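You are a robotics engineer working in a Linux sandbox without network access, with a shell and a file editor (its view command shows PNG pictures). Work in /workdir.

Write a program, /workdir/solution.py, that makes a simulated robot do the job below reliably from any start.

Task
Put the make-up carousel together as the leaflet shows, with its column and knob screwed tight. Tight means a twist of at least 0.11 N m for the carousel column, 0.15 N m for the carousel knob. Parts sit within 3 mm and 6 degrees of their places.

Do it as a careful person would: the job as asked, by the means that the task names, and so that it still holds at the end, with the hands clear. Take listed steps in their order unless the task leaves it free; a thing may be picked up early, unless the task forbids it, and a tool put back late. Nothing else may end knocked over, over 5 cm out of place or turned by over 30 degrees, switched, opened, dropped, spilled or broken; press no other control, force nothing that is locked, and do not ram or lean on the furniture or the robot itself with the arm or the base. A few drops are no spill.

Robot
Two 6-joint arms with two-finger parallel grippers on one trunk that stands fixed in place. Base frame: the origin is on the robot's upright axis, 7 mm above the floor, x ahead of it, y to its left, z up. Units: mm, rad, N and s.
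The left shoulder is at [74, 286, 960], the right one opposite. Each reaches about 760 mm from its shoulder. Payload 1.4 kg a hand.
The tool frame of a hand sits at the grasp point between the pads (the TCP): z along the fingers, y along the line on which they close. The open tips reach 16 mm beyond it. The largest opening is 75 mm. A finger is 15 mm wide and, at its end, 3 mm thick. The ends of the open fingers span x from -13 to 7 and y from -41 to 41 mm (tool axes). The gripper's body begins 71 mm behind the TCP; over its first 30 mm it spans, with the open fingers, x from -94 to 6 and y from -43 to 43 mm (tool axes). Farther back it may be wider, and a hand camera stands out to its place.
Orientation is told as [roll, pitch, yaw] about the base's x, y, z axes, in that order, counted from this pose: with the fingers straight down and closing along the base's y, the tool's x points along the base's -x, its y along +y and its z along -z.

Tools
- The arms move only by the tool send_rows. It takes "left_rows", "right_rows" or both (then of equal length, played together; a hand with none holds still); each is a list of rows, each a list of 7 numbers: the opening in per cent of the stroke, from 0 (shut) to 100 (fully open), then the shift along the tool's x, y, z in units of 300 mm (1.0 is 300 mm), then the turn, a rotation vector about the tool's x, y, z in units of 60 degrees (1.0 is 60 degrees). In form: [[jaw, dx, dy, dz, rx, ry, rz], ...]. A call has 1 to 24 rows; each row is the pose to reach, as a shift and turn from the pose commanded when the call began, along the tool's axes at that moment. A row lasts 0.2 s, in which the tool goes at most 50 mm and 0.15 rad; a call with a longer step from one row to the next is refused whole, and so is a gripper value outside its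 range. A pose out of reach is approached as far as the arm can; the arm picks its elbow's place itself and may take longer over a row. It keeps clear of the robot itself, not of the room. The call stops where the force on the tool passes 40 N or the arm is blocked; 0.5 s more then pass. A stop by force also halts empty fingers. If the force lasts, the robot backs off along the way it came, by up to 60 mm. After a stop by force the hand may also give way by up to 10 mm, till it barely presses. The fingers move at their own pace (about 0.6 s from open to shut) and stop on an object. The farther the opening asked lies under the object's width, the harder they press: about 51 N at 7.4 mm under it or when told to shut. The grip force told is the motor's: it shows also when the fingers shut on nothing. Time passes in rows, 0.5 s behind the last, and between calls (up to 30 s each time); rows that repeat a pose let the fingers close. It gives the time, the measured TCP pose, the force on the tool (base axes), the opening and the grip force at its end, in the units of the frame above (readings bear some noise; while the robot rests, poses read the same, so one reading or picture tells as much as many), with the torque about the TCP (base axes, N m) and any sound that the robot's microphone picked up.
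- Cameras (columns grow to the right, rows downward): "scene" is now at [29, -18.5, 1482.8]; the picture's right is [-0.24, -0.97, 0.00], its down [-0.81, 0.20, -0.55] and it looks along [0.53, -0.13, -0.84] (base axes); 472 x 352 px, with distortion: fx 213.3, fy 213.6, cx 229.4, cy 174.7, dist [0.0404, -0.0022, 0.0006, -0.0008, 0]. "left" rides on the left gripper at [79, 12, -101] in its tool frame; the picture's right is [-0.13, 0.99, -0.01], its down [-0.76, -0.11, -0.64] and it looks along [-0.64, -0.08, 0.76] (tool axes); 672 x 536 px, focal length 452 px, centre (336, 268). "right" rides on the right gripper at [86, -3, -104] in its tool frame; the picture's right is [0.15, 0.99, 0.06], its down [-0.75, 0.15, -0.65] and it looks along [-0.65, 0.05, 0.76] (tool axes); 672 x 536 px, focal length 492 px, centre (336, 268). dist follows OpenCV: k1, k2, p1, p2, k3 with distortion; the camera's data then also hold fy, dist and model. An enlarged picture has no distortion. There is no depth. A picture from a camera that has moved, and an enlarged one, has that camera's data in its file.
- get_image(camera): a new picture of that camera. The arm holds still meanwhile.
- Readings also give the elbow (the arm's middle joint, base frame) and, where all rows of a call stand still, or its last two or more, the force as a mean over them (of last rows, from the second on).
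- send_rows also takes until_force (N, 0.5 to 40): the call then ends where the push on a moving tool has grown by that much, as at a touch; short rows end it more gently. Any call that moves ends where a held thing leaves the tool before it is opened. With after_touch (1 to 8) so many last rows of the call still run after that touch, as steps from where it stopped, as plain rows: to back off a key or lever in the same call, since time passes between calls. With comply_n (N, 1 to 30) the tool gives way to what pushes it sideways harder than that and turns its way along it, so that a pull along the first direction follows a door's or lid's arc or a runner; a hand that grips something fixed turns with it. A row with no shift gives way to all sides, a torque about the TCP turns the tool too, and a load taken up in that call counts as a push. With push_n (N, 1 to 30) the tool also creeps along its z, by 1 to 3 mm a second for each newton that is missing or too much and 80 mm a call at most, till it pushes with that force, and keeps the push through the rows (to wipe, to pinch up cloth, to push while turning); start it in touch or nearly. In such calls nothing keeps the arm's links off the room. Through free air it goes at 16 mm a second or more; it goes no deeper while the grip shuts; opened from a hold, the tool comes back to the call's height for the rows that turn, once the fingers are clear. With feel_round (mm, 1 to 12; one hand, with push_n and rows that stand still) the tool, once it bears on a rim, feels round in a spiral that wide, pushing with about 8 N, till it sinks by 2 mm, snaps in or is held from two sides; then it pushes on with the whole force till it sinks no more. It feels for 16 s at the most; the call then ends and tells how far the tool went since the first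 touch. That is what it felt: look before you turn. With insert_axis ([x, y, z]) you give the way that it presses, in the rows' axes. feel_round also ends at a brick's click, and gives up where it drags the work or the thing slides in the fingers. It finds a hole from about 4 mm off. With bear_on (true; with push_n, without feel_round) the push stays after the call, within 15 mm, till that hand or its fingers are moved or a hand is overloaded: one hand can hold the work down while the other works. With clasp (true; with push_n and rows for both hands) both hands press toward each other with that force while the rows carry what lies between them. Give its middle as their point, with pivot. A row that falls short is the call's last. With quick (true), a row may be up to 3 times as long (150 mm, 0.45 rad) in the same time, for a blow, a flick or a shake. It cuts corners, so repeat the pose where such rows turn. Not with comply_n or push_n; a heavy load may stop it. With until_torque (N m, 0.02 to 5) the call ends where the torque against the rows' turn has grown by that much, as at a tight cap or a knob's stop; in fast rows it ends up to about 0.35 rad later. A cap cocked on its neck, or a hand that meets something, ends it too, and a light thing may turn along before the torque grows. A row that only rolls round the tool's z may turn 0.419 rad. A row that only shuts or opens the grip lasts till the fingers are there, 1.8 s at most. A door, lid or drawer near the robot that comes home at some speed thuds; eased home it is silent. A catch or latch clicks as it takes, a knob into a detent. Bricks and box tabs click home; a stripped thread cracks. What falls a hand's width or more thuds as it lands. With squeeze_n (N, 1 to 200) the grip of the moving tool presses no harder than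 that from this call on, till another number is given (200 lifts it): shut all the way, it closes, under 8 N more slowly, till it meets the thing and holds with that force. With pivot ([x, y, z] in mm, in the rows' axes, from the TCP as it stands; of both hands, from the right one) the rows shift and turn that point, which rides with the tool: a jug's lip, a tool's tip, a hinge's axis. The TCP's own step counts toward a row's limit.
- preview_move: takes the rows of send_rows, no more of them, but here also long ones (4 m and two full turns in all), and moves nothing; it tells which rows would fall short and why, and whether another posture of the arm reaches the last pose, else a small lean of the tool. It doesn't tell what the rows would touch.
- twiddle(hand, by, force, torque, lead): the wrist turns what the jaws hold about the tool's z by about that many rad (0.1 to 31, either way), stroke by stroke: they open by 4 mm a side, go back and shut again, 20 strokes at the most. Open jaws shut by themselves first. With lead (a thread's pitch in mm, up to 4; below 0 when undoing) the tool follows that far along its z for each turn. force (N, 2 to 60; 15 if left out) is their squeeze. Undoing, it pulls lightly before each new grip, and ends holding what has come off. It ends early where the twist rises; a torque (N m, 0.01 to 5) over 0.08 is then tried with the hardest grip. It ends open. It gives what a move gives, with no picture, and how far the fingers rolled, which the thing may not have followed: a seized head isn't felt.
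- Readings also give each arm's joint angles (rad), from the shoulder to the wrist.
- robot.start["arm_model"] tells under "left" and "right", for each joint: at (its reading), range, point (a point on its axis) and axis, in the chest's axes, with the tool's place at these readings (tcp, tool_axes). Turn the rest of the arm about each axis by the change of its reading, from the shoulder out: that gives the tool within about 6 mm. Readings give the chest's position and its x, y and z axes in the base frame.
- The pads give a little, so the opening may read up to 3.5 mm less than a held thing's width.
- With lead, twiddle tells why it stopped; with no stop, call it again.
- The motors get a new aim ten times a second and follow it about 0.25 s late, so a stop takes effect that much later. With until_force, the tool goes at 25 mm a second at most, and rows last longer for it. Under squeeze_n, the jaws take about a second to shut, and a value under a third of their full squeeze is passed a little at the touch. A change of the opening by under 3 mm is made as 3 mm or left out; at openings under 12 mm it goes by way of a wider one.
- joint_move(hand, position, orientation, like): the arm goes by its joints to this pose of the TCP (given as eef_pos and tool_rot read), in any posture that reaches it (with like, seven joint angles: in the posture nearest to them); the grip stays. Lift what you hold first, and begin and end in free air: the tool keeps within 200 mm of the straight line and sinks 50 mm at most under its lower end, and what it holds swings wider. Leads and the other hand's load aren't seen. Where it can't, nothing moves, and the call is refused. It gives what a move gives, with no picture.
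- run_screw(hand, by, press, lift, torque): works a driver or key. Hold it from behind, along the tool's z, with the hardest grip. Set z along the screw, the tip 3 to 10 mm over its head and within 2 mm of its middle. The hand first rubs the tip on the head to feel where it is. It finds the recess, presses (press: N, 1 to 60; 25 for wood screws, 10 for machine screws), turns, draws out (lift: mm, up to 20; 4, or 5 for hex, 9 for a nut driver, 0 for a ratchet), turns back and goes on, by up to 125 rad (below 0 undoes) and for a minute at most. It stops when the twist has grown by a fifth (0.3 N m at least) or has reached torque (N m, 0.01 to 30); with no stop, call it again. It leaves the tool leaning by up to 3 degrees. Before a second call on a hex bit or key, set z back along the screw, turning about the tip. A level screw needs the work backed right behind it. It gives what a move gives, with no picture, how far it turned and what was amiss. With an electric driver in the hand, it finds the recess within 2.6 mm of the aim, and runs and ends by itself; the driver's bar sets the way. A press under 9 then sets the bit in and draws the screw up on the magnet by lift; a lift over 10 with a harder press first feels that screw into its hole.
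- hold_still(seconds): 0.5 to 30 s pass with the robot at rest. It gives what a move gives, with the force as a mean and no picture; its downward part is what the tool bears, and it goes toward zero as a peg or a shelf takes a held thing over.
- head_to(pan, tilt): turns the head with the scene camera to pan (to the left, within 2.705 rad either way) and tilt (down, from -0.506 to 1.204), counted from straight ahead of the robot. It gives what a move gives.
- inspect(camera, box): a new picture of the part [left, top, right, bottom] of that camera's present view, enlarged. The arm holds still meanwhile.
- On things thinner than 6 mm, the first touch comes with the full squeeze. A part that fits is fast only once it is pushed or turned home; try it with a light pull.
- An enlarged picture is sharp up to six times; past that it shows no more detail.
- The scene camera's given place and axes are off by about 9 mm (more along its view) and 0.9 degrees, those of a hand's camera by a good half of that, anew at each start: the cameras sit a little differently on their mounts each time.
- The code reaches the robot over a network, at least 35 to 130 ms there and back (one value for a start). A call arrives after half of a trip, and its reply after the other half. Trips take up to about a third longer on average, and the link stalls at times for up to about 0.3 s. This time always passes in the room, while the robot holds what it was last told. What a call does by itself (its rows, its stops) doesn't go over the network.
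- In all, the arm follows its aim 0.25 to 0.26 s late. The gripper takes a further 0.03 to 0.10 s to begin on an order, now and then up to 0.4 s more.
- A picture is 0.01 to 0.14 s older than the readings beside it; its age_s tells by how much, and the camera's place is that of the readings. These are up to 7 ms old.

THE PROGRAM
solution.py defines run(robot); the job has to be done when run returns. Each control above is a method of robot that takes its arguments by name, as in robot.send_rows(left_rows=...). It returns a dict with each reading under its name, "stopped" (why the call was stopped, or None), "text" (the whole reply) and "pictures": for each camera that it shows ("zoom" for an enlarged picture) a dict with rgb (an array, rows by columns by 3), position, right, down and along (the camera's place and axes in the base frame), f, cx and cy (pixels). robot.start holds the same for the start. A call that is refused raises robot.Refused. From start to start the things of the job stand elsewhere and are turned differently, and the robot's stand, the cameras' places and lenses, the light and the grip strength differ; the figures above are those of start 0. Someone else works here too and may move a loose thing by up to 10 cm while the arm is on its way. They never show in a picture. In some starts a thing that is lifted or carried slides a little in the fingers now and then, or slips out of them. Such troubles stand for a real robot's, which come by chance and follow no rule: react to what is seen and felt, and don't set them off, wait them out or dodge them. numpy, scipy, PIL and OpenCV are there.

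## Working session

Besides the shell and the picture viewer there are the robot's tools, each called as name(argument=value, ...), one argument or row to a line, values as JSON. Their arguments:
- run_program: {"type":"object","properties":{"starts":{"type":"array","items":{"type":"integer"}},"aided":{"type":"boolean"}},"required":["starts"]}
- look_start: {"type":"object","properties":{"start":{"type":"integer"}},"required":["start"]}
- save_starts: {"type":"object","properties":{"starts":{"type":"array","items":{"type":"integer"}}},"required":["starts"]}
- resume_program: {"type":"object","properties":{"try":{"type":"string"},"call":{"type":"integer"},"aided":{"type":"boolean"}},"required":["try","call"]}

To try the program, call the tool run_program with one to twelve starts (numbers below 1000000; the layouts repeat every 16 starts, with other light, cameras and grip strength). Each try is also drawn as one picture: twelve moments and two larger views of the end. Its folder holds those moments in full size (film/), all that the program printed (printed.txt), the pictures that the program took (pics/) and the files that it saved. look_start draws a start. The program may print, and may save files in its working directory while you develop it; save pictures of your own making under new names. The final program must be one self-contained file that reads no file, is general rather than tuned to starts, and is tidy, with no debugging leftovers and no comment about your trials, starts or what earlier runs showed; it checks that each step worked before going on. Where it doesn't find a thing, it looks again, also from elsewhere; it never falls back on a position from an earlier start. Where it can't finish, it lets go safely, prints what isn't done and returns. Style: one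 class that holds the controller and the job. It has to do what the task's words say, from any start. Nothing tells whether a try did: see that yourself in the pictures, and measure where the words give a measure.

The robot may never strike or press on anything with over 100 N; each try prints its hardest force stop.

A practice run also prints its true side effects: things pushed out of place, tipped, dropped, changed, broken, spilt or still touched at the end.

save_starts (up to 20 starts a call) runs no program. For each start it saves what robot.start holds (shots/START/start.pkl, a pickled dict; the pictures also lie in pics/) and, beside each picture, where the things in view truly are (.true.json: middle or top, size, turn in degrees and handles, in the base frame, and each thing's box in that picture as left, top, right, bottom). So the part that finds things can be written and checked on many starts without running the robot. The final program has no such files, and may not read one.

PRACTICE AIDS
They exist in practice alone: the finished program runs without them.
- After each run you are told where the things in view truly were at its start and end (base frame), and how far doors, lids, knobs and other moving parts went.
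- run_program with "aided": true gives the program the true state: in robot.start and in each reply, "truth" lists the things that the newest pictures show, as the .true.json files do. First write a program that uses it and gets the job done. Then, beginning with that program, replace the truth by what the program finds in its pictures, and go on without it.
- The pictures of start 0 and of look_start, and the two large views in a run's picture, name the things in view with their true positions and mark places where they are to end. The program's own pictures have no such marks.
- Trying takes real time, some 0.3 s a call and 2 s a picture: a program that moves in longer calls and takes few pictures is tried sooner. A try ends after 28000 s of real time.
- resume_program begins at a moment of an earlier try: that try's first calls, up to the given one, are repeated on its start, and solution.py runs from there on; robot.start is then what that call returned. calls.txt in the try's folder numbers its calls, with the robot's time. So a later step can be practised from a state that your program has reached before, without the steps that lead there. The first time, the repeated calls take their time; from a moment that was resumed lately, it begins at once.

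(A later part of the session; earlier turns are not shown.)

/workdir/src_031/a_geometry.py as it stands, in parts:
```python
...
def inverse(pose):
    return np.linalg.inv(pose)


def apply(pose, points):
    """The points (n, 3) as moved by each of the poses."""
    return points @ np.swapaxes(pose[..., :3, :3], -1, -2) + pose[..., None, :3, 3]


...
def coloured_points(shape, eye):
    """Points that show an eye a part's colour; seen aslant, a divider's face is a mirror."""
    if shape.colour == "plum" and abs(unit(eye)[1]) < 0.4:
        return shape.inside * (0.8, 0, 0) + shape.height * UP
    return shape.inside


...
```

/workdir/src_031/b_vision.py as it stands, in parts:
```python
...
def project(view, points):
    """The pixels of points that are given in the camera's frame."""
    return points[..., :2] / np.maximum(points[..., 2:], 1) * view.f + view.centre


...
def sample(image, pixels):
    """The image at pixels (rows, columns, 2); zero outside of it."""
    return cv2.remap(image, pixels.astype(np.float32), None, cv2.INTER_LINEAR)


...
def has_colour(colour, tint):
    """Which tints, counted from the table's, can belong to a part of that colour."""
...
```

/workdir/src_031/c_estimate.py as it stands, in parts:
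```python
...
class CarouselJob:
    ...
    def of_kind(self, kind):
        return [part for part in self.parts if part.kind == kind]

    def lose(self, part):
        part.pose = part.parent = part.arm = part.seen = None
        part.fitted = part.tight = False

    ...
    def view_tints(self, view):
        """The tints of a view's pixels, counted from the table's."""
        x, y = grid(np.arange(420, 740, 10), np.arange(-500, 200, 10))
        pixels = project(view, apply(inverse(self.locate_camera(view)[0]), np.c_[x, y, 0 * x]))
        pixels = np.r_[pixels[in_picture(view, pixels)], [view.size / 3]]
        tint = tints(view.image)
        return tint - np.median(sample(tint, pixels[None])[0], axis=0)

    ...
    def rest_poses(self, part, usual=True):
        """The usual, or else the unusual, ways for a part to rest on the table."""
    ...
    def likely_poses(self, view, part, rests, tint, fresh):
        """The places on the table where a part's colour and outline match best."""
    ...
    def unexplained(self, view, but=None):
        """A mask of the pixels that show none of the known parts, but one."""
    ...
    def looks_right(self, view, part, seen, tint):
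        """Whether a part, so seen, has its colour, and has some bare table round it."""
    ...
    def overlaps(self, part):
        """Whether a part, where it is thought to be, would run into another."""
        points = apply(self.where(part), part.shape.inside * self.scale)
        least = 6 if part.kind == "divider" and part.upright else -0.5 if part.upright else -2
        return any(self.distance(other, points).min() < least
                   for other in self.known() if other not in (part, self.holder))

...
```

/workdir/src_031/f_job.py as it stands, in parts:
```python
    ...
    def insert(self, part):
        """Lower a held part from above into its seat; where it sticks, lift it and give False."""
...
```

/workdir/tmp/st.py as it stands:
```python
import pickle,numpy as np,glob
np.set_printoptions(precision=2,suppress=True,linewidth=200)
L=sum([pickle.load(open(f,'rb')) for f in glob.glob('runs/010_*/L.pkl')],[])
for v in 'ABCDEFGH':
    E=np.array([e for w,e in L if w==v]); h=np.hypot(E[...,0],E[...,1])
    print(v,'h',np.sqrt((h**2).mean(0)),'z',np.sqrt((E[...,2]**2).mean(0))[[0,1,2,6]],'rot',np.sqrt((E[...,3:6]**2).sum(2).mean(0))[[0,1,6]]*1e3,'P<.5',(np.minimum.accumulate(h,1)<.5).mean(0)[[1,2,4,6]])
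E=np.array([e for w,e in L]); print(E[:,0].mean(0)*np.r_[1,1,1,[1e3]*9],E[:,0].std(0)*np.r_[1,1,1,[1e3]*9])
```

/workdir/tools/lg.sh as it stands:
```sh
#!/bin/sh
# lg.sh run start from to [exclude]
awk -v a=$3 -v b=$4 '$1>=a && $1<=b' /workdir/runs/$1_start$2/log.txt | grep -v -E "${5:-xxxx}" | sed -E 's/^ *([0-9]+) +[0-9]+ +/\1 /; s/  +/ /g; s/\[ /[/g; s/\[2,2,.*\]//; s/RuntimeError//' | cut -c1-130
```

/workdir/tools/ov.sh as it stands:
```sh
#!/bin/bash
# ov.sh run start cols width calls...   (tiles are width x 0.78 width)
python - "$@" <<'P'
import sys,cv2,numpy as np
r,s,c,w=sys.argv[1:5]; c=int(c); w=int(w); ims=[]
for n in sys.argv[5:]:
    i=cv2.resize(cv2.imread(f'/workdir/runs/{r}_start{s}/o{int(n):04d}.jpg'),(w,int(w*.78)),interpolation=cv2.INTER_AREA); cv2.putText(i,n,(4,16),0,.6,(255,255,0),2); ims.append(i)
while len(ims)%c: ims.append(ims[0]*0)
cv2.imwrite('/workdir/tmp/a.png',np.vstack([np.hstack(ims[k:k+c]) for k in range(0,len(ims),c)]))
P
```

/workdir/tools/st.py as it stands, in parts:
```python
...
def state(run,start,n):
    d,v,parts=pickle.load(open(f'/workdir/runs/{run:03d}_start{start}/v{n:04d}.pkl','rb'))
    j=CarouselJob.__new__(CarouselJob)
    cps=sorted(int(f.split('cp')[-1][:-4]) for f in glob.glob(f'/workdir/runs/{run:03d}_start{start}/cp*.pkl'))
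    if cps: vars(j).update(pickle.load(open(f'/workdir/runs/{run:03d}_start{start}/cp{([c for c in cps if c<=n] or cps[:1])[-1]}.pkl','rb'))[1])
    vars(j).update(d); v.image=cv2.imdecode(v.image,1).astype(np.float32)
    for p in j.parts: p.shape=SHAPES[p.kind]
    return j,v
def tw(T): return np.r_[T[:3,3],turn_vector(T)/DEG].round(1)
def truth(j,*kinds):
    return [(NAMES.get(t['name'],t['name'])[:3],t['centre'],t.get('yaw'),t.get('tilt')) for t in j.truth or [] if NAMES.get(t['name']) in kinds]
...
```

View /workdir/tmp/a.png

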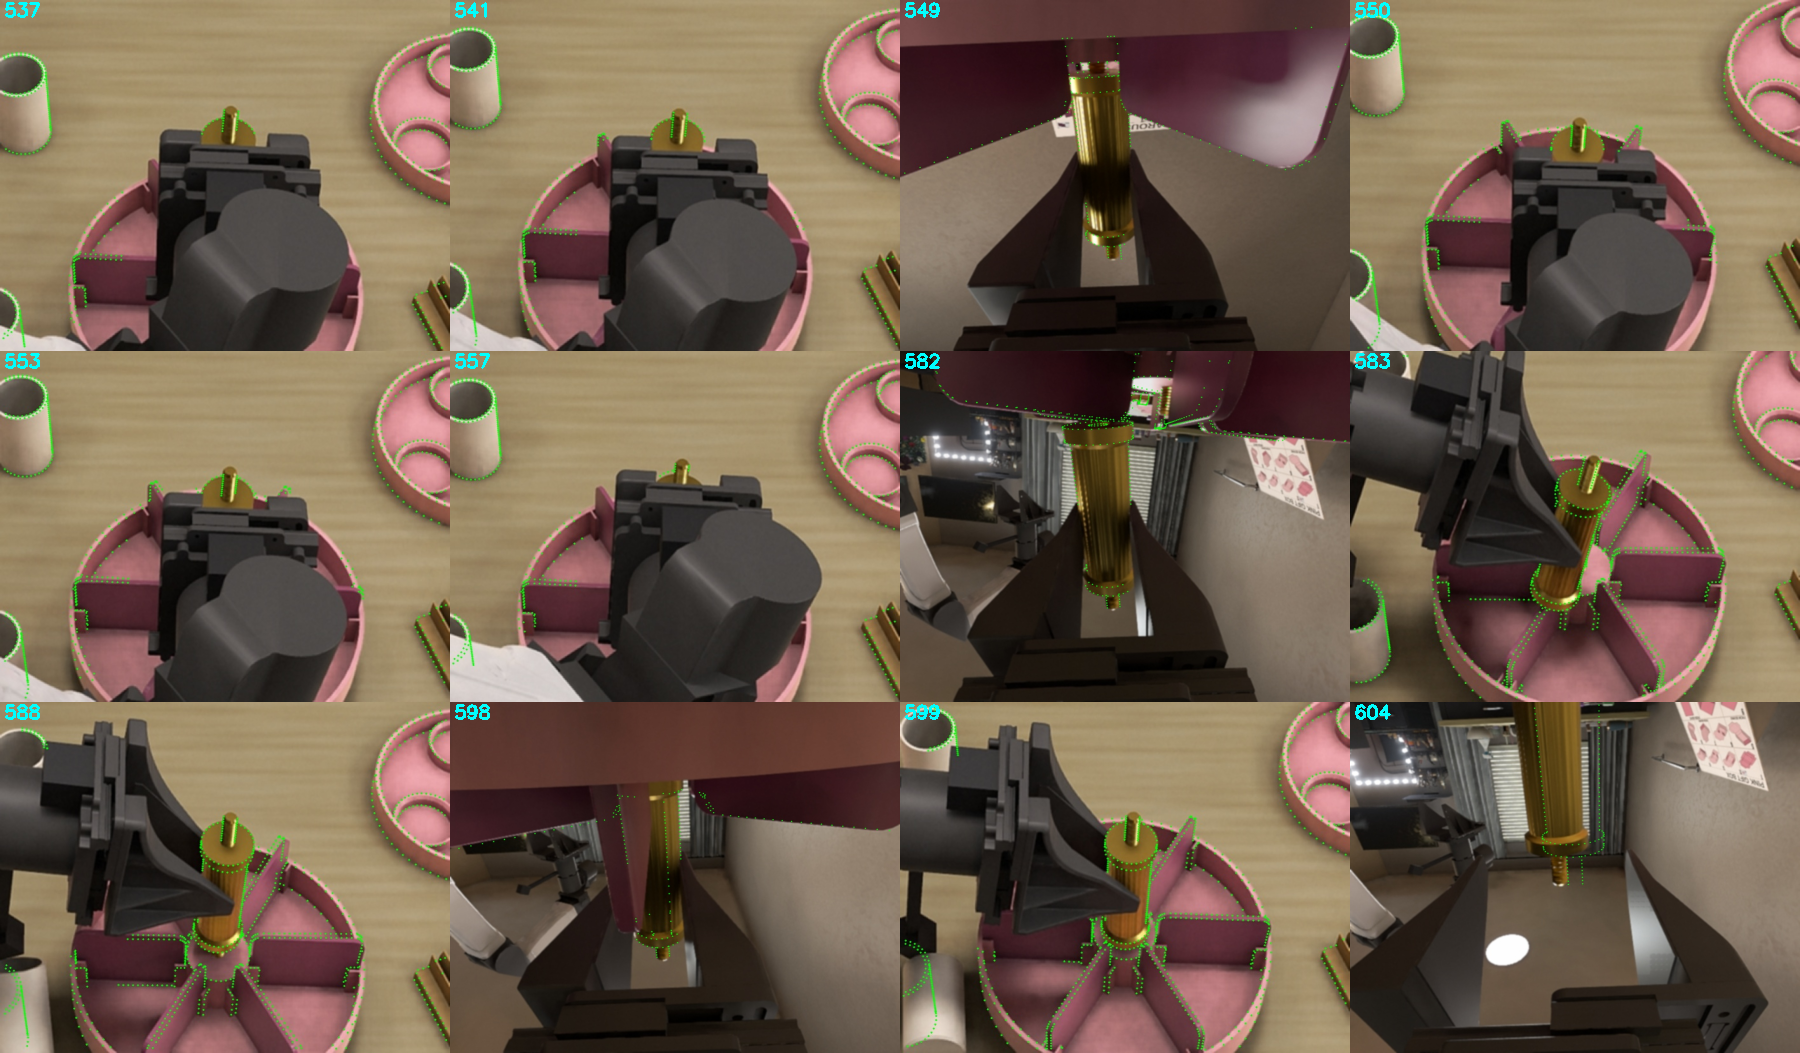

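```bash
cd /workdir
cat tools/ins.py | head -50; python tools/ins.py 32 column knob 2>&1 | cut -c1-190 | head -60; grep -h "on_stud" runs/032_*/log.txt | cut -c1-100 | head -50
```

```text
import sys,re; sys.path.insert(0,'/workdir/tools')
from st import *
run=int(sys.argv[1])
for kind in sys.argv[2:]:
  for d in sorted(glob.glob(f'/workdir/runs/{run:03d}_start*')):
    start=int(d.split('start')[-1]); L=open(d+'/log.txt').read().split('\n')
    for i,l in enumerate(L):
        if l.endswith('insert '+kind):
            k=next((k for k in range(i,len(L)) if 'offset insert' in L[k] or 'offset sits' in L[k]),None)
            if k is None: continue
            looks=[x for x in L[i:k] if ' look ' in x]
            j,v=state(run,start,int(looks[min(3,len(looks)-1)].split()[0])); p=[p for p in j.parts if p.arm][0]; H=j.hand(p.arm)
            print(kind[:3],start,p.arm.name[0],'tilt %4.0f'%np.degrees(np.arctan2(-H[2,0],-H[2,2])),'reach %.0f'%j.reach_to(H[:3,3])[int(p.arm.side<0)],'J',p.arm.joints[1:5].round(1),'calls',int(L[k].split()[0])-int(looks[min(3,len(looks)-1)].split()[0]),'wig',sum('wiggle' in x for x in L[i:k]),re.sub(' +',' ',re.split(r'offset \w+',L[k])[1]))
col 62 r tilt   80 reach 515 J [ 0.7  1.7 -0.6 -0.9] calls 8 wig 0  [ 0. 0.3 4.2 -0.4 -0.4 -0.1]
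col 65 r tilt   20 reach 493 J [ 0.7  0.9  1.2 -0.2] calls 9 wig 0  [ 0.4 0.1 6. 0. -0. 0.3]
col 66 r tilt  -10 reach 440 J [0.6 1.2 1.3 0.2] calls 8 wig 0  [ 0.5 0.5 4.5 -0.2 0.4 0.5]
col 70 r tilt   21 reach 438 J [0.6 1.1 1.2 0.2] calls 11 wig 0  [ 0.3 0.2 4.9 0.3 -0.4 -0. ]
col 71 r tilt   21 reach 452 J [0.7 1.  1.2 0.3] calls 8 wig 0  [-0.7 0.3 5.1 -0.1 -0.1 0.1]
col 72 r tilt   20 reach 416 J [ 0.5  1.2  1.2 -0.3] calls 13 wig 0  [ 0.2 -0.1 4.7 0.4 -0.1 0.2]
col 73 r tilt   21 reach 353 J [0.2 1.7 0.8 0.1] calls 13 wig 0  [ 0.6 -0.4 5.2 0. -0.3 -0.5]
col 74 r tilt   10 reach 445 J [ 0.7  1.   1.2 -0. ] calls 9 wig 0  [ 0.8 0.6 4.3 0.2 -0.5 -0.2]
col 75 l tilt   81 reach 550 J [ 0.7  1.7 -0.7 -0.9] calls 6 wig 0  [-0.2 -0. 6.4 -0.4 -0.1 0.1]
col 75 l tilt   75 reach 546 J [ 0.6  1.7 -0.4 -0.9] calls 22 wig 2  [ 11.7 -13.9 12.4 -7.7 -4.7 2.5]
col 75 l tilt   82 reach 550 J [ 0.8  1.6 -0.6  1.1] calls 8 wig 1  [-0.3 -0.2 3.2 -0.2 -0.6 -0.3]
col 76 l tilt   80 reach 546 J [ 0.8  1.7 -0.6  1. ] calls 15 wig 0  [-0.8 0.1 4. -0.1 0.2 -0. ]
col 77 l tilt   21 reach 512 J [ 0.8  0.7  1.3 -0. ] calls 7 wig 0  [ 0.6 -0.3 5.3 0.1 -0.1 0. ]
col 82 r tilt   11 reach 415 J [0.6 1.2 1.2 0.2] calls 4 wig 0  [0.2 0.2 5.1 0. 0.1 0.1]
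kno 62 r tilt   79 reach 516 J [ 0.7  1.4  0.  -1.2] calls 19 wig 2  [ 3. 0.6 7.9 -1.9 -2.6 2.8]
kno 65 l tilt   90 reach 549 J [ 0.7  1.5 -0.6 -1.2] calls 17 wig 1  [ 2. -1.7 8.5 -1. -1.5 0.9]
kno 66 r tilt   80 reach 437 J [ 0.3  1.8  0.2 -1.3] calls 10 wig 1  [ 2.7 1.8 7.2 -0.5 -1.5 1.5]
kno 70 r tilt   80 reach 432 J [ 0.3  1.8 -0.  -1.3] calls 8 wig 0  [-0.2 -0.6 8.5 -0.1 0. 0.1]
kno 71 l tilt   90 reach 549 J [ 0.6  1.7 -0.7 -1. ] calls 15 wig 0  [ 0.5 -2.2 8.3 -0.6 -0.7 0.1]
kno 72 r tilt   20 reach 415 J [ 0.5  1.1  1.3 -0. ] calls 17 wig 2  [ 1.7 4.3 7.9 2.3 -1.1 -0.3]
kno 73 l tilt   80 reach 542 J [ 0.6  1.4 -0.1  1.2] calls 17 wig 2  [ 4.6 0.2 8.7 1.4 -1.8 -1.5]
kno 73 l tilt   82 reach 542 J [ 0.6  1.4 -0.2  1.2] calls 21 wig 2  [ 3.5 -0.3 8.3 1.3 -2.4 -2.2]
kno 73 l tilt   82 reach 541 J [ 0.6  1.5 -0.2  1.2] calls 24 wig 2  [ 3. 1.4 8.1 2.8 -2. -1.9]
kno 74 l tilt   30 reach 500 J [0.7 0.8 1.2 0.3] calls 7 wig 0  [-0. -0.2 7.4 0.3 -0.1 0. ]
kno 75 r tilt   90 reach 491 J [ 0.5  1.9 -0.8  1.1] calls 13 wig 2  [10.7 12.8 19.5 10. -8.6 -0.3]
kno 75 r tilt   88 reach 488 J [ 0.5  1.9 -0.7  1.1] calls 11 wig 2  [ 6.7 -6.4 15.9 4.6 -4.5 -3.1]
kno 75 r tilt   91 reach 491 J [ 0.5  1.9 -0.8  1.1] calls 19 wig 2  [ 4.3 1.5 9.9 2.1 -3.7 -0.5]
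kno 76 r tilt   90 reach 541 J [ 0.7  1.7 -0.8 -1. ] calls 6 wig 0  [ 1.2 0.2 7.3 -0.2 -0.2 0.4]
kno 77 l tilt   80 reach 510 J [ 0.5  1.6 -0.1  1.2] calls 6 wig 0  [ 1.4 1.2 8. 0.6 -0.3 -0.5]
kno 82 r tilt   20 reach 412 J [0.4 1.2 1.3 0.3] calls 6 wig 0  [-0.2 -0. 7.3 -0.2 -0.1 -0.2]
 826 1176   offset on_stud [-0.3  0.3  4.  -0.1  0.2 -0.1]
1031 1487   offset on_stud [0.1 0.3 9.9 0.1 0.1 2.4]
 733  833   offset on_stud [ 0.1  0.1  3.8  0.3 -0.4 -0.2]
 926 1100   offset on_stud [ 1.2 -0.5  9.  -0.9 -1.5  1.1]
 545  669   offset on_stud [-0.3  0.5  5.2 -0.1  0.2  0.6]
 760  996   offset on_stud [-0.   0.4  8.1  0.2 -0.1  0.4]
 562  627   offset on_stud [-0.7 -0.1  5.9  0.3 -0.4 -0.5]
 745  894   offset on_stud [-0.2 -0.9  8.6  0.5 -0.4 -0.4]
 533  611   offset on_stud [-0.8  0.6  4.6  0.8  1.2 -0. ]
 710  862   offset on_stud [ 0.7 -2.3  8.8 -0.4 -0.9  0.1]
 574  637   offset on_stud [ 0.1 -0.   4.9 -0.3 -0.1  0.2]
 830 1000   offset on_stud [ 1.  -1.5  8.8 -0.3  0.1 -0.6]
 512  597   offset on_stud [-0.1  0.2  4.9  0.6  0.3 -0.5]
 697  872   offset on_stud [ 2.1 -0.3 11.7  0.3  0.3 -1.5]
 731  907   offset on_stud [ 0.9 -1.  11.5  0.8 -0.  -2.2]
 767  947   offset on_stud [ 2.5 -0.  10.2  2.   0.6 -2.4]
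 525  656   offset on_stud [-0.2 -0.1  4.2 -0.   0.1 -0.2]
 794 1047   offset on_stud [-0.6  0.1  7.8  0.1 -0.   0.1]
 550  645   offset on_stud [ 7.8 -3.   8.6 -2.7 -6.1  0.7]
 599  703   offset on_stud [-0.1 -0.4  3.9 -0.7 -0.1  1.9]
 808 1006   offset on_stud [ 1.8 -0.2 10.1  1.7 -3.9 -2.8]
 811 1020   offset on_stud [ 0.1  0.2  4.1 -0.2 -0.1  0.1]
1030 1324   offset on_stud [ 0.3 -0.5  7.3  0.4 -0.2  0.3]
 507  609   offset on_stud [-0.3 -0.3  3.8 -0.3  0.1  0.6]
 690  873   offset on_stud [ 1.4  1.1  8.2  0.1  0.2 -0.3]
 528  621   offset on_stud [ 0.3  0.8  5.5  0.1 -0.   0.2]
 738  931   offset on_stud [ 0.1  0.4  6.9 -0.2  0.  -0.2]
```

```bash
cd /workdir && grep -n -A14 "^def lean_costs\|^def sight_costs" src/a_geometry.py | head -60; grep -n -B1 -A42 "^def make_style\|^def grip_style\|^def style" src/a_geometry.py | head -120
```

```text
284:def lean_costs(hands):
285-    """How awkward hand poses are for leaning, above all along their line of closing."""
286-    return 1 + hands[..., 2, 2] + 4 * hands[..., 2, 1] ** 2
287-
288-
289:def sight_costs(hands):
290-    """How badly hand poses show what is under the fingertips.
291-
292-    An upright hand's own camera sees it aslant, and a level hand leaves it to the head's view.
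293-    """
294-    tilts = np.degrees(np.arctan2(-hands[..., 2, 0], -hands[..., 2, 2]))
295-    return np.interp(tilts, (-35, -10, 25, 50, 65, 75), (20, 0, 0, 20, 20, 7))
296-
297-
298-def ball_gaps(balls, others):
299-    """How far each of the balls (..., 4) is from the nearest of the others (n, 4)."""
300-    apart = (cdist(balls[..., :3].reshape(-1, 3), others[:, :3]) - others[:, 3]).min(1)
301-    return apart.reshape(balls.shape[:-1]) - balls[..., 3]
302-
303-
506-
507:def make_style(contacts, width, opening, squeeze, pad=(-1.5, 10), fold=24, steepest=(-30, 50),
508-               costs=0, rolls=(0,)):
509-    """A style of gripping a part.
510-
511-    The pad's point (tool x and z) comes to one of the contacts, whose y axis is
512-    the line of closing, turned in fold ways round the part. The hand may lean
513-    about that line within the steepest tilts, in degrees. The costs rank the
514-    contacts. With a roll, the hand comes askew to a plate and swings it into line.
515-    """
516-    tilts = np.arange(steepest[0], steepest[1] + 1, 10) * DEG
517-    return Record(contacts=np.reshape(contacts, (-1, 1, 4, 4)), costs=np.reshape(costs, (-1, 1)),
518-                  width=width, opening=opening, squeeze=squeeze, spins=spins(fold),
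519-                  rolls=turn("x", np.radians(rolls)),
520-                  hands=TOOL_DOWN @ turn("y", -tilts) @ shift(-pad[0], 0, -pad[1]))
521-
522-
523-# Grips on a divider: over its top edge, over another edge, or from edge to edge.
524-OVER_TOP = [make_style(shift([0, -20, 20], 0, 38), 3, 12.5, 20, fold=2, costs=(0, 0.6, 0.6)),
525-            make_style(shift([0, -26, 26], 0, 43), 3, 9, 20, fold=2, costs=(0, 0.6, 0.6)),
526-            make_style(shift([0, -20, 20], 0, 41), 3, 25, 20, fold=2, costs=(0, 0.6, 0.6),
527-                       rolls=(0, -33, 33))]
528-OVER_SIDE = make_style([shift(z=25) @ turn("y", angle * DEG) @ shift([-15, 0, 15], 0, half - 9)
529-                        for angle, half in ((90, 35), (180, 25))], 3, 15, 20, fold=2)
530-OVER_SIDE_ASKEW = Record(**{**vars(OVER_SIDE), "opening": 25, "rolls": OVER_TOP[-1].rolls})
531-EDGE_TO_EDGE = make_style(shift([0, -12, 12], 0, 25)[:, None] @ turn("x", 90 * DEG) @ spins(2), 50, 62,
532-                          15, pad=(4.9, 15.5), fold=2, steepest=(0, 50), costs=(0, 0, 1, 1, 1, 1))
533-
534-
535-# For each part, the styles of gripping it in the order in which they are tried.
536-STYLES = {
537-    "foot": [make_style(shift(z=30), 16, 40, 30)],
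538-    "ring": [make_style(shift(z=7), 48, 66, 12, pad=(1.5, 12.5), steepest=(-10, 50))],
539-    "lower tier": [make_style(shift(z=18) @ turn("z", 90 * DEG), 54, 70, 30, fold=6)],
540-    "divider": [*OVER_TOP, OVER_SIDE, OVER_SIDE_ASKEW, EDGE_TO_EDGE],
541-    "column": [make_style(shift(z=[24, 45, 64, 81]), 27, 46, 40, pad=(0, 9), steepest=(-130, 140),
542-                         costs=(0.1, 0, 0, 0.3))],
543-    "upper tier": [make_style(spins(24)[4:9, None] @ shift(0, 72.5, 14) @ spins(2), 3, 18, 40,
544-                             pad=(0, 10), fold=3)],
545-    "knob": [make_style(shift(z=30), 27, 46, 40, pad=(0, 9), steepest=(-130, 140))],
546-    "cup": [make_style(shift(z=45), 40, 58, 8, steepest=(-130, 140))],
547-}
548-# Where the fingertips can drag a part along its x axis, and how far they open to get there.
549-TOWS = {
```

```bash
cd /workdir && tools/lg.sh 032 62 395 640 "settled|lift|lowered" | cut -c1-110 | head -90
```

```text
395 look r 0.4 div65 upp74 hol57
398 look H div79 col78 upp70 hol52
398 pick divider view #2
398 reach_for right divider [-8.6 0. 40.8] 11.68
400 look r 0.4 div63 upp67
407 look r 0.2 div65 upp54 hol!38
414 jaw 2.1 26.5
415 jaw 2.1 26.8
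419 look r 0.6 div*72 upp63
420 look H div*?88
420 hand_over divider #2
421 reach_for left divider [10.3 0. -1. ] 14.01 [0. 65.]
423 look l 0.9 div76 div*?61 col63 upp70 hol50
424 look H div*?0
428 look l 0.5 div*?68 col64 upp74 hol47
429 look H div*?0
433 jaw 2.1 6.4
434 jaw 2.4 19.3
438 present divider
440 hand_over divider #2
441 reach_for right divider [-3.7 0. 49.6] 8.41 [0. 65.]
443 look r 0.8 div*57 cup64 cup67
449 look r 0.4 div*73 cup61 cup68
457 jaw 1.8 51.0
458 jaw 2.4 20.1
462 present divider
464 bring_over divider #2 50.41
464 RAISE ("the divider can't be put in place as it is held")
464 PRINT Trouble: the divider can't be put in place as it is held.
464 recover
465 jaw 2.4 19.9
466 lay_on divider
466 take divider #2
466 hand_over divider #2
467 reach_for left divider [10.3 0. -1. ] 14.01 [0. 65.]
470 look l 0.6 div*69
475 look l 0.1 div*73
487 jaw 2.7 5.5
488 jaw 2.4 18.6
492 present divider
494 hand_over divider #2
495 reach_for right divider [-8.6 0. 40.8] 11.67 [0. 65.]
497 look r 1.3 div*59 col50 upp74 hol52
502 look r 0.4 div*?40 col51 upp68 hol53
503 look H div*79
506 jaw 2.4 19.8
507 jaw 2.4 19.8
511 present divider
513 bring_over divider #2 50.42
514 insert divider
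515 look r 4.0 div74 div71 div*?69 upp58 hol!29
516 look H div*?0
520 look r 0.6 div63 div67 div*?70 upp60
521 look H div*?0
531 offset insert [-0.5 -0.1 0.4 -0. -0.2 0.1]
531 let_go divider [452. 60.2 26.9] [1,1,3,0.04,0.04,0.04] lower tier
536 look r 1.2 div74 div64 div60 upp60 hol!30
536 check_seat divider right 0
536 offset sits [0. -0.1 -0. 0.1 -0. -0.9]
536 CHECKPOINT lay_on ('divider',) True cpu 41
536 lay_on divider
536 survey
543 look H low66 div53 div58 div59 div56 div68 col60 upp68 kno64 cup73 cup73 cup61 hol55
543 search divider
546 look r 0.3 col52 upp75 hol57
548 look r 0.0 
551 look r 0.5 col66 upp75 hol65
554 look r 0.2 hol60
558 look l 0.7 low74 div69 div69 div66 div53 div64 col71 upp75 kno56 cup82 hol70
560 look l 0.9 low78 div68 kno61 cup83 cup72 cup79
562 look l 0.3 low75 div75 div74 div74 div72 col78 upp78 hol56
564 look l 0.8 low75 kno65
564 RAISE ('a divider is nowhere to be seen')
564 PRINT Trouble: a divider is nowhere to be seen.
564 recover
564 survey
571 look H low67 div53 div58 div61 div55 div69 col61 upp68 kno63 cup72 cup72 cup61 hol54
571 lay_on divider
571 survey
577 look H low66 div54 div58 div59 div58 div69 col60 upp68 kno63 cup73 cup73 cup61 hol55
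577 search divider
580 look r 0.5 col51 upp75 hol57
582 look r 0.0 
585 look r 0.3 col68 upp75 hol65
588 look r 0.2 hol58
592 look l 0.6 low75 div71 div72 div67 div50 div62 col71 upp73 cup83 hol69
594 look l 0.6 low77 div64 kno62 cup79 cup69 cup80
596 look l 1.0 low75 div73 div75 div71 div76 col77 upp79 hol55
598 look l 0.5 kno64
598 RAISE ('a divider is nowhere to be seen')
```

```bash
cd /workdir && tools/lg.sh 032 62 630 700 "settled|lift|lowered" | cut -c1-110 | head -30; grep -E "look H.*hol" runs/032_start62/log.txt | head -3 | cut -c1-170; tools/ov.sh 032 62 3 600 46 543 551 558 562 639
```

```text
630 look l 0.7 low75 div73 div74 div69 div74 col77 upp79 hol56
632 look l 1.0 low78 kno65
632 RAISE ('a divider is nowhere to be seen')
632 PRINT Trouble: a divider is nowhere to be seen.
632 recover
632 survey
639 look H low67 div53 div57 div60 div55 div69 col60 upp68 kno62 cup73 cup73 cup61 hol55
639 lay_on divider
639 take divider #1
639 examine divider
640 look H div70(4.2,5d) col72 upp64 hol54
643 look r 0.3 div74(3.3,1d) hol52
645 look r 1.7 div71 col54(8.7,4d) upp67 kno43 hol51
647 look r 0.5 div67 upp77 hol53
649 look H div71 col70(8.4,3d) upp64 hol55
649 pick divider view #2
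649 reach_for right divider [6.3 -0. 43.4] 11.67
651 look r 1.0 div77 upp69 hol49
657 look r 1.1 div72 upp56 hol!39
665 jaw 2.1 50.4
666 jaw 2.1 22.2
670 look r 0.3 div*74 upp69 hol52
671 look H div*75
671 hand_over divider #1
672 reach_for left divider [-12. 0. -1.5] 14.00 [0. 65.]
675 look l 0.1 div*73
688 look l 0.0 div*72
691 jaw 2.7 5.7
692 jaw 2.4 18.7
696 present divider
  50  110  look H  foo66(1.3,0d) rin65 low65(1.2,0d) div58 div56 div71 col61 upp68 kno63(1.2,0d) cup74 cup72 cup62 hol45
 258  358    look H  div76 upp78 hol43
 302  403   look H  low67 div56 div65 div63 col60 upp68 kno63 cup72 cup72 cup61 hol50[ WARN:0@0.006] global loadsave.cpp:275 findDecoder imread_('/workdir/runs/032_start62/o0046.jpg'): can't open/read file: check file path/integrity
Traceback (most recent call last):
  File "<stdin>", line 4, in <module>
cv2.error: OpenCV(4.12.0) /io/opencv/modules/imgproc/src/resize.cpp:4208: error: (-215:Assertion failed) !ssize.empty() in function 'resize'
```

View /workdir/tmp/a.png

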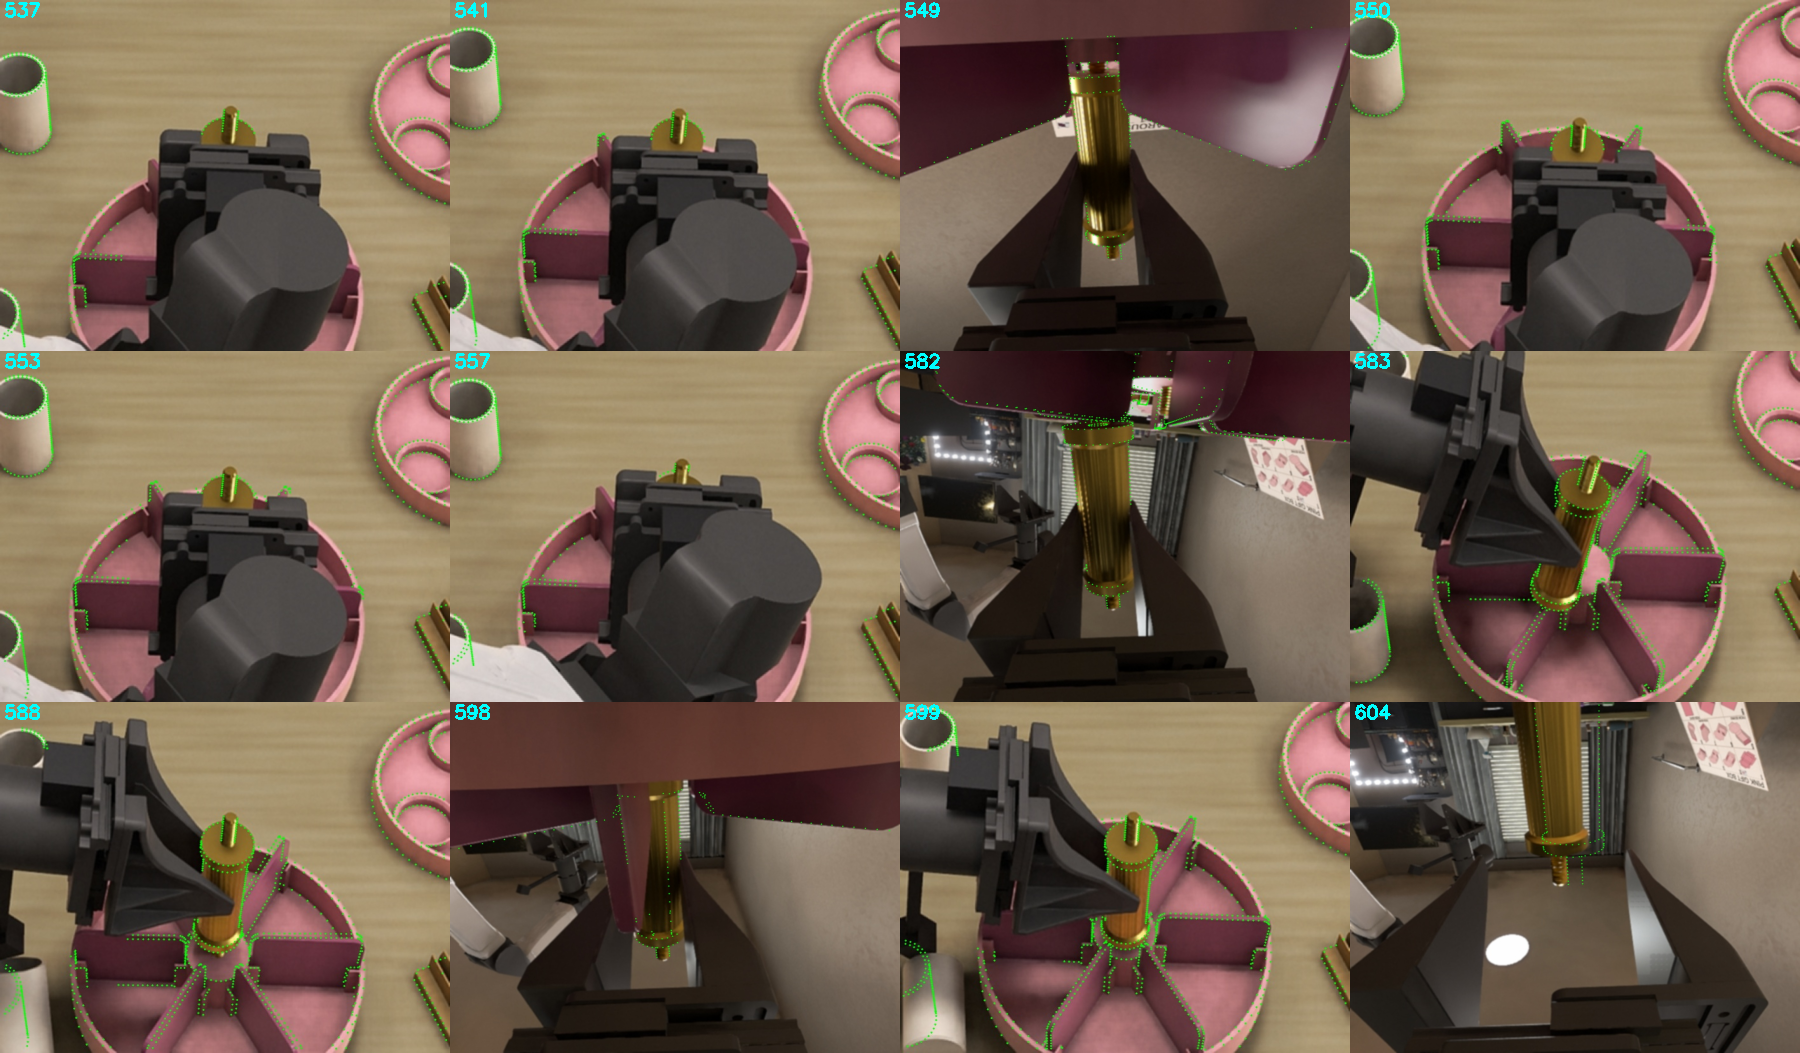

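```bash
cd /workdir && rm tmp/a.png; tools/ov.sh 032 62 3 600 50 543 551 558 640 645 && echo ok
```

```text
ok
```

View /workdir/tmp/a.png

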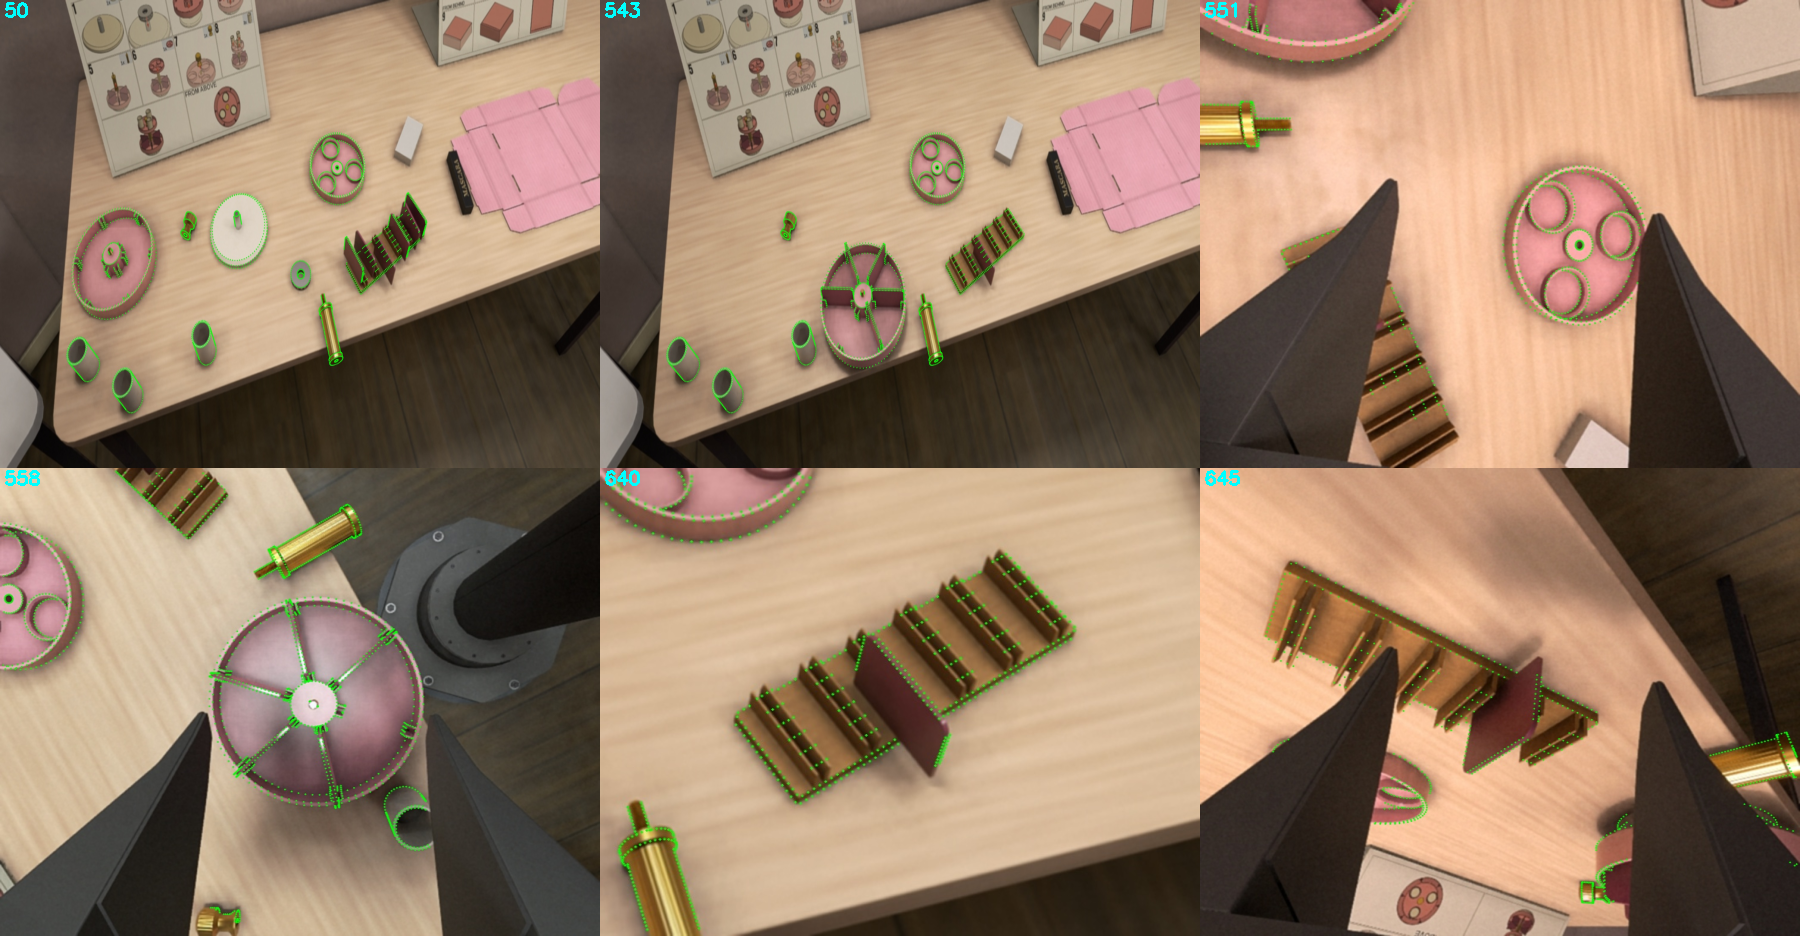

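```bash
cd /workdir && cat tools/st.py | head -50; grep -n -A32 "^def tints" src/b_vision.py | head -70; grep -n -A12 "^def coloured_points" src/*.py | cut -d- -f3- | head -20
```

```text
import sys; sys.path.insert(0,'/workdir/tools')
from off import *
import glob
def state(run,start,n):
    d,v,parts=pickle.load(open(f'/workdir/runs/{run:03d}_start{start}/v{n:04d}.pkl','rb'))
    j=CarouselJob.__new__(CarouselJob)
    cps=sorted(int(f.split('cp')[-1][:-4]) for f in glob.glob(f'/workdir/runs/{run:03d}_start{start}/cp*.pkl'))
    if cps: vars(j).update(pickle.load(open(f'/workdir/runs/{run:03d}_start{start}/cp{([c for c in cps if c<=n] or cps[:1])[-1]}.pkl','rb'))[1])
    vars(j).update(d); v.image=cv2.imdecode(v.image,1).astype(np.float32)
    for p in j.parts: p.shape=SHAPES[p.kind]
    return j,v
def tw(T): return np.r_[T[:3,3],turn_vector(T)/DEG].round(1)
def truth(j,*kinds):
    return [(NAMES.get(t['name'],t['name'])[:3],t['centre'],t.get('yaw'),t.get('tilt')) for t in j.truth or [] if NAMES.get(t['name']) in kinds]
def cp(run,start,word):
    """the job at the last checkpoint whose line holds word"""
    d=f'/workdir/runs/{run:03d}_start{start}'; L=[l for l in open(d+'/log.txt') if 'CHECKPOINT' in l and word in l]
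    if not L: return None
    j=CarouselJob.__new__(CarouselJob); j.n,v=pickle.load(open(f'{d}/cp{int(L[-1].split()[0])}.pkl','rb')); vars(j).update(v); j.mishaps=0
    for p in j.parts:
        p.shape=SHAPES[p.kind]; p.style=STYLES.get(p.kind,[0])[0]; p.doubted=getattr(p,'doubted',False)
    return j
_cp=cp
def cp(run,start,word):
    j=_cp(run,start,word)
    if j and not hasattr(j,'reserved') and j.spot is not None: j.reserved=np.r_[j.spot,94*j.scale+10][None]
    return j
206:def tints(colours):
207-    """Brightness, redness and blueness of colours, on log scales."""
208-    logs = np.log(colours + 4)
209-    return np.stack([logs[..., 1], logs[..., 0] - logs[..., 1], logs[..., 2] - logs[..., 1]], -1)
210-
211-
212-def has_colour(colour, tint):
213-    """Which tints, counted from the table's, can belong to a part of that colour."""
214-    bright, red, blue = np.moveaxis(tint, -1, 0)
215-    if colour == "pink":
216-        return (red > 0.11) & (blue > 0) & (bright > -1)
217-    if colour == "plum":
218-        return (red > 0.14) & (blue > 0.06) & (red - bright > 0.6)
219-    if colour == "gold":
220-        return (blue < -0.18) & (red + blue < 0)
221-    if colour == "table":
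222-        return (abs(red + bright / 10) < 0.07) & (abs(blue) < 0.11) & (abs(bright + 0.35) < 0.55)
223-    return (red < 0.15) & (blue > -0.15) & (bright > -1)
src/a_geometry.py:345:def coloured_points(shape, eye):
    """Points that show an eye a part's colour; seen aslant, a divider's face is a mirror."""
    if shape.colour == "plum" and abs(unit(eye)[1]) < 0.4:
        return shape.inside * (0.8, 0, 0) + shape.height * UP
    return shape.inside


def in_boxes(shape, points):
    """The points (n, 3) in the frame of each of a part's boxes: (boxes, n, 3)."""
    return points @ turn("z", shape.boxes[:, 0])[:, :3, :3]


def distance_to(shape, points):
```

```bash
cd /workdir && cat > tmp/f1.py <<'E'
import sys; sys.path.insert(0,'/workdir/tools')
from st import *
run,start,n=map(int,sys.argv[1:4]); kind=sys.argv[4]; usual=int(sys.argv[5])
j,v=state(run,start,n)
print(truth(j,kind))
for p in j.of_kind(kind):
    if len(sys.argv)>6 and p.pose is not None and not p.fitted and p.seen is not True: j.lose(p)
lost=[p for p in j.of_kind(kind) if p.pose is None]
p=lost[0]
tint,fresh=j.view_tints(v),j.unexplained(v,j.holder)
poses=j.likely_poses(v,p,j.rest_poses(p,usual),tint,fresh)
for pose in poses:
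    p.marked,p.upright=True,np.inf
    j.put(p,pose,(3,3,.6,.03,.03,.12))
    ov=j.overlaps(p); fit=j.fit(v,p,True)
    if fit:
        seen=fit.pose; shape=p.shape
        def share(colour, points): return round(has_colour(colour, sample(tint, project(v, apply(seen, points))[None])).mean(),2)
        pts=coloured_points(shape, inverse(seen)[:3, 3]) * j.scale
        print(tw(pose),ov,round(fit.score,2),'facing',round(fit.facing,2),j.looks_right(v,p,seen,tint),share(shape.colour,pts),share('plum',shape.inside),share('pink',shape.inside),np.median(sample(tint, project(v, apply(seen, pts))[None])[0],0).round(2))
    else: print(tw(pose),ov,None)
    p.pose=None
E
python tmp/f1.py 32 62 543 divider 1 2>&1 | cut -c1-400; python tmp/f1.py 32 62 50 divider 1 2>&1 | cut -c1-400
```

```text
[('div', [370.0, 68.0, 781.0], -151.0, 0), ('div', [461.0, 67.0, 781.0], 149.0, 0), ('div', [487.0, -168.0, 761.0], -149.0, 0), ('div', [461.0, 118.0, 781.0], -151.0, 0), ('div', [417.0, 146.0, 781.0], -91.0, 0), ('div', [415.0, 42.0, 781.0], 89.0, 0)]
[ 476.  -176.     7.5    0.     0.    30. ] False 0.52 facing 0.43 False 0.53 0.45 0.07 [-1.47  0.46  0.06]
[ 464.  -179.     7.5    0.     0.    25. ] False 0.39 facing 0.4 False 0.47 0.4 0.07 [-1.45  0.45  0.05]
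[ 755.  -620.     7.5    0.     0.   110. ] False 0.39 facing 0.39 False 0.0 0.05 1.0 [-0.09  0.18  0.25]
[ 485.  -167.     7.5    0.     0.    25. ] False 0.44 facing 0.39 False 0.55 0.52 0.07 [-1.46  0.47  0.07]
[ 761.  -632.     7.5    0.     0.   105. ] False 0.45 facing 0.45 False 0.02 0.03 0.97 [-0.09  0.18  0.26]
[ 548.  -461.     7.5    0.     0.   100. ] False 0.38 facing 0.42 True 0.8 0.0 0.47 [-0.46  0.21  0.26]
[ 638.  -371.     7.5    0.     0.     0. ] False 0.36 facing 0.37 False 0.37 0.0 0.02 [-1.21  0.03  0.02]
[716.  394.    7.5   0.    0.   80. ] False 0.36 facing 0.56 False 0.55 0.45 0.3 [-1.04  0.27  0.07]
[ 452.  -185.     7.5    0.     0.    25. ] False 0.22 facing 0.4 False 0.38 0.45 0.07 [-1.27  0.36  0.03]
[ 623.  -374.     7.5    0.     0.     0. ] False 0.41 facing 0.37 False 0.0 0.0 0.0 [-0.73 -0.04 -0.  ]
[ 650.  -371.     7.5    0.     0.     0. ] False 0.39 facing 0.36 False 0.02 0.05 0.05 [-1.5  -0.02  0.01]
[ 488.  -179.     7.5    0.     0.    30. ] False 0.35 facing 0.44 False 0.45 0.35 0.07 [-0.81  0.25  0.01]
[797.  187.    7.5   0.    0.   35. ] False 0.35 facing 0.27 False 0.2 0.15 0.62 [-0.87  0.3   0.04]
[ 464.  -167.     7.5    0.     0.    25. ] False 0.45 facing 0.39 False 0.48 0.4 0.07 [-1.45  0.44  0.05]
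[('div', [486.0, -101.0, 761.0], -148.0, 0), ('div', [498.0, -127.0, 761.0], -145.0, 0), ('div', [487.0, -170.0, 761.0], -149.0, 0), ('div', [527.0, -206.0, 761.0], -149.0, 0), ('div', [548.0, -235.0, 761.0], -155.0, 0), ('div', [564.0, -249.0, 761.0], 32.0, 0)]
[ 476.  -179.     7.5    0.     0.    25. ] False 0.55 facing 0.4 False 0.4 0.4 0.05 [-1.7   0.45  0.04]
[ 485.  -134.     7.5    0.     0.    25. ] False 0.64 facing 0.36 False 0.2 0.18 0.08 [-1.67  0.35 -0.05]
[ 758.  -623.     7.5    0.     0.   110. ] False 0.39 facing 0.39 False 0.0 0.05 1.0 [-0.1   0.18  0.25]
[ 464.  -185.     7.5    0.     0.    25. ] False 0.42 facing 0.4 False 0.37 0.35 0.05 [-1.71  0.45  0.03]
[ 761.  -635.     7.5    0.     0.   105. ] False 0.46 facing 0.44 False 0.02 0.03 0.97 [-0.1   0.18  0.26]
[ 635.  -374.     7.5    0.     0.     0. ] False 0.42 facing 0.37 False 0.0 0.0 0.0 [-1.51 -0.01 -0.01]
[ 470.  -143.     7.5    0.     0.    25. ] False 0.35 facing 0.36 False 0.08 0.08 0.03 [-1.65  0.32 -0.1 ]
[713.  391.    7.5   0.    0.   85. ] False 0.33 facing 0.6 False 0.48 0.43 0.2 [-1.11  0.28  0.08]
[ 488.  -170.     7.5    0.     0.    25. ] False 0.42 facing 0.4 False 0.33 0.32 0.08 [-1.71  0.44 -0.01]
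[ 536.  -242.     7.5    0.     0.    20. ] False 0.67 facing 0.43 False 0.58 0.5 0.08 [-1.65  0.48  0.09]
[ 548.  -464.     7.5    0.     0.   105. ] False 0.4 facing 0.38 True 0.8 0.0 0.47 [-0.46  0.21  0.25]
[ 557.  -491.     7.5    0.     0.   110. ] False 0.42 facing 0.32 False 0.82 0.0 0.82 [-0.45  0.21  0.25]
[ 647.  -374.     7.5    0.     0.     0. ] False 0.38 facing 0.36 False 0.0 0.0 0.03 [-1.55  0.01 -0.01]
[ 530.  -230.     7.5    0.     0.    55. ] True 0.39 facing 0.59 False 0.63 0.58 0.1 [-1.49  0.48  0.09]
```

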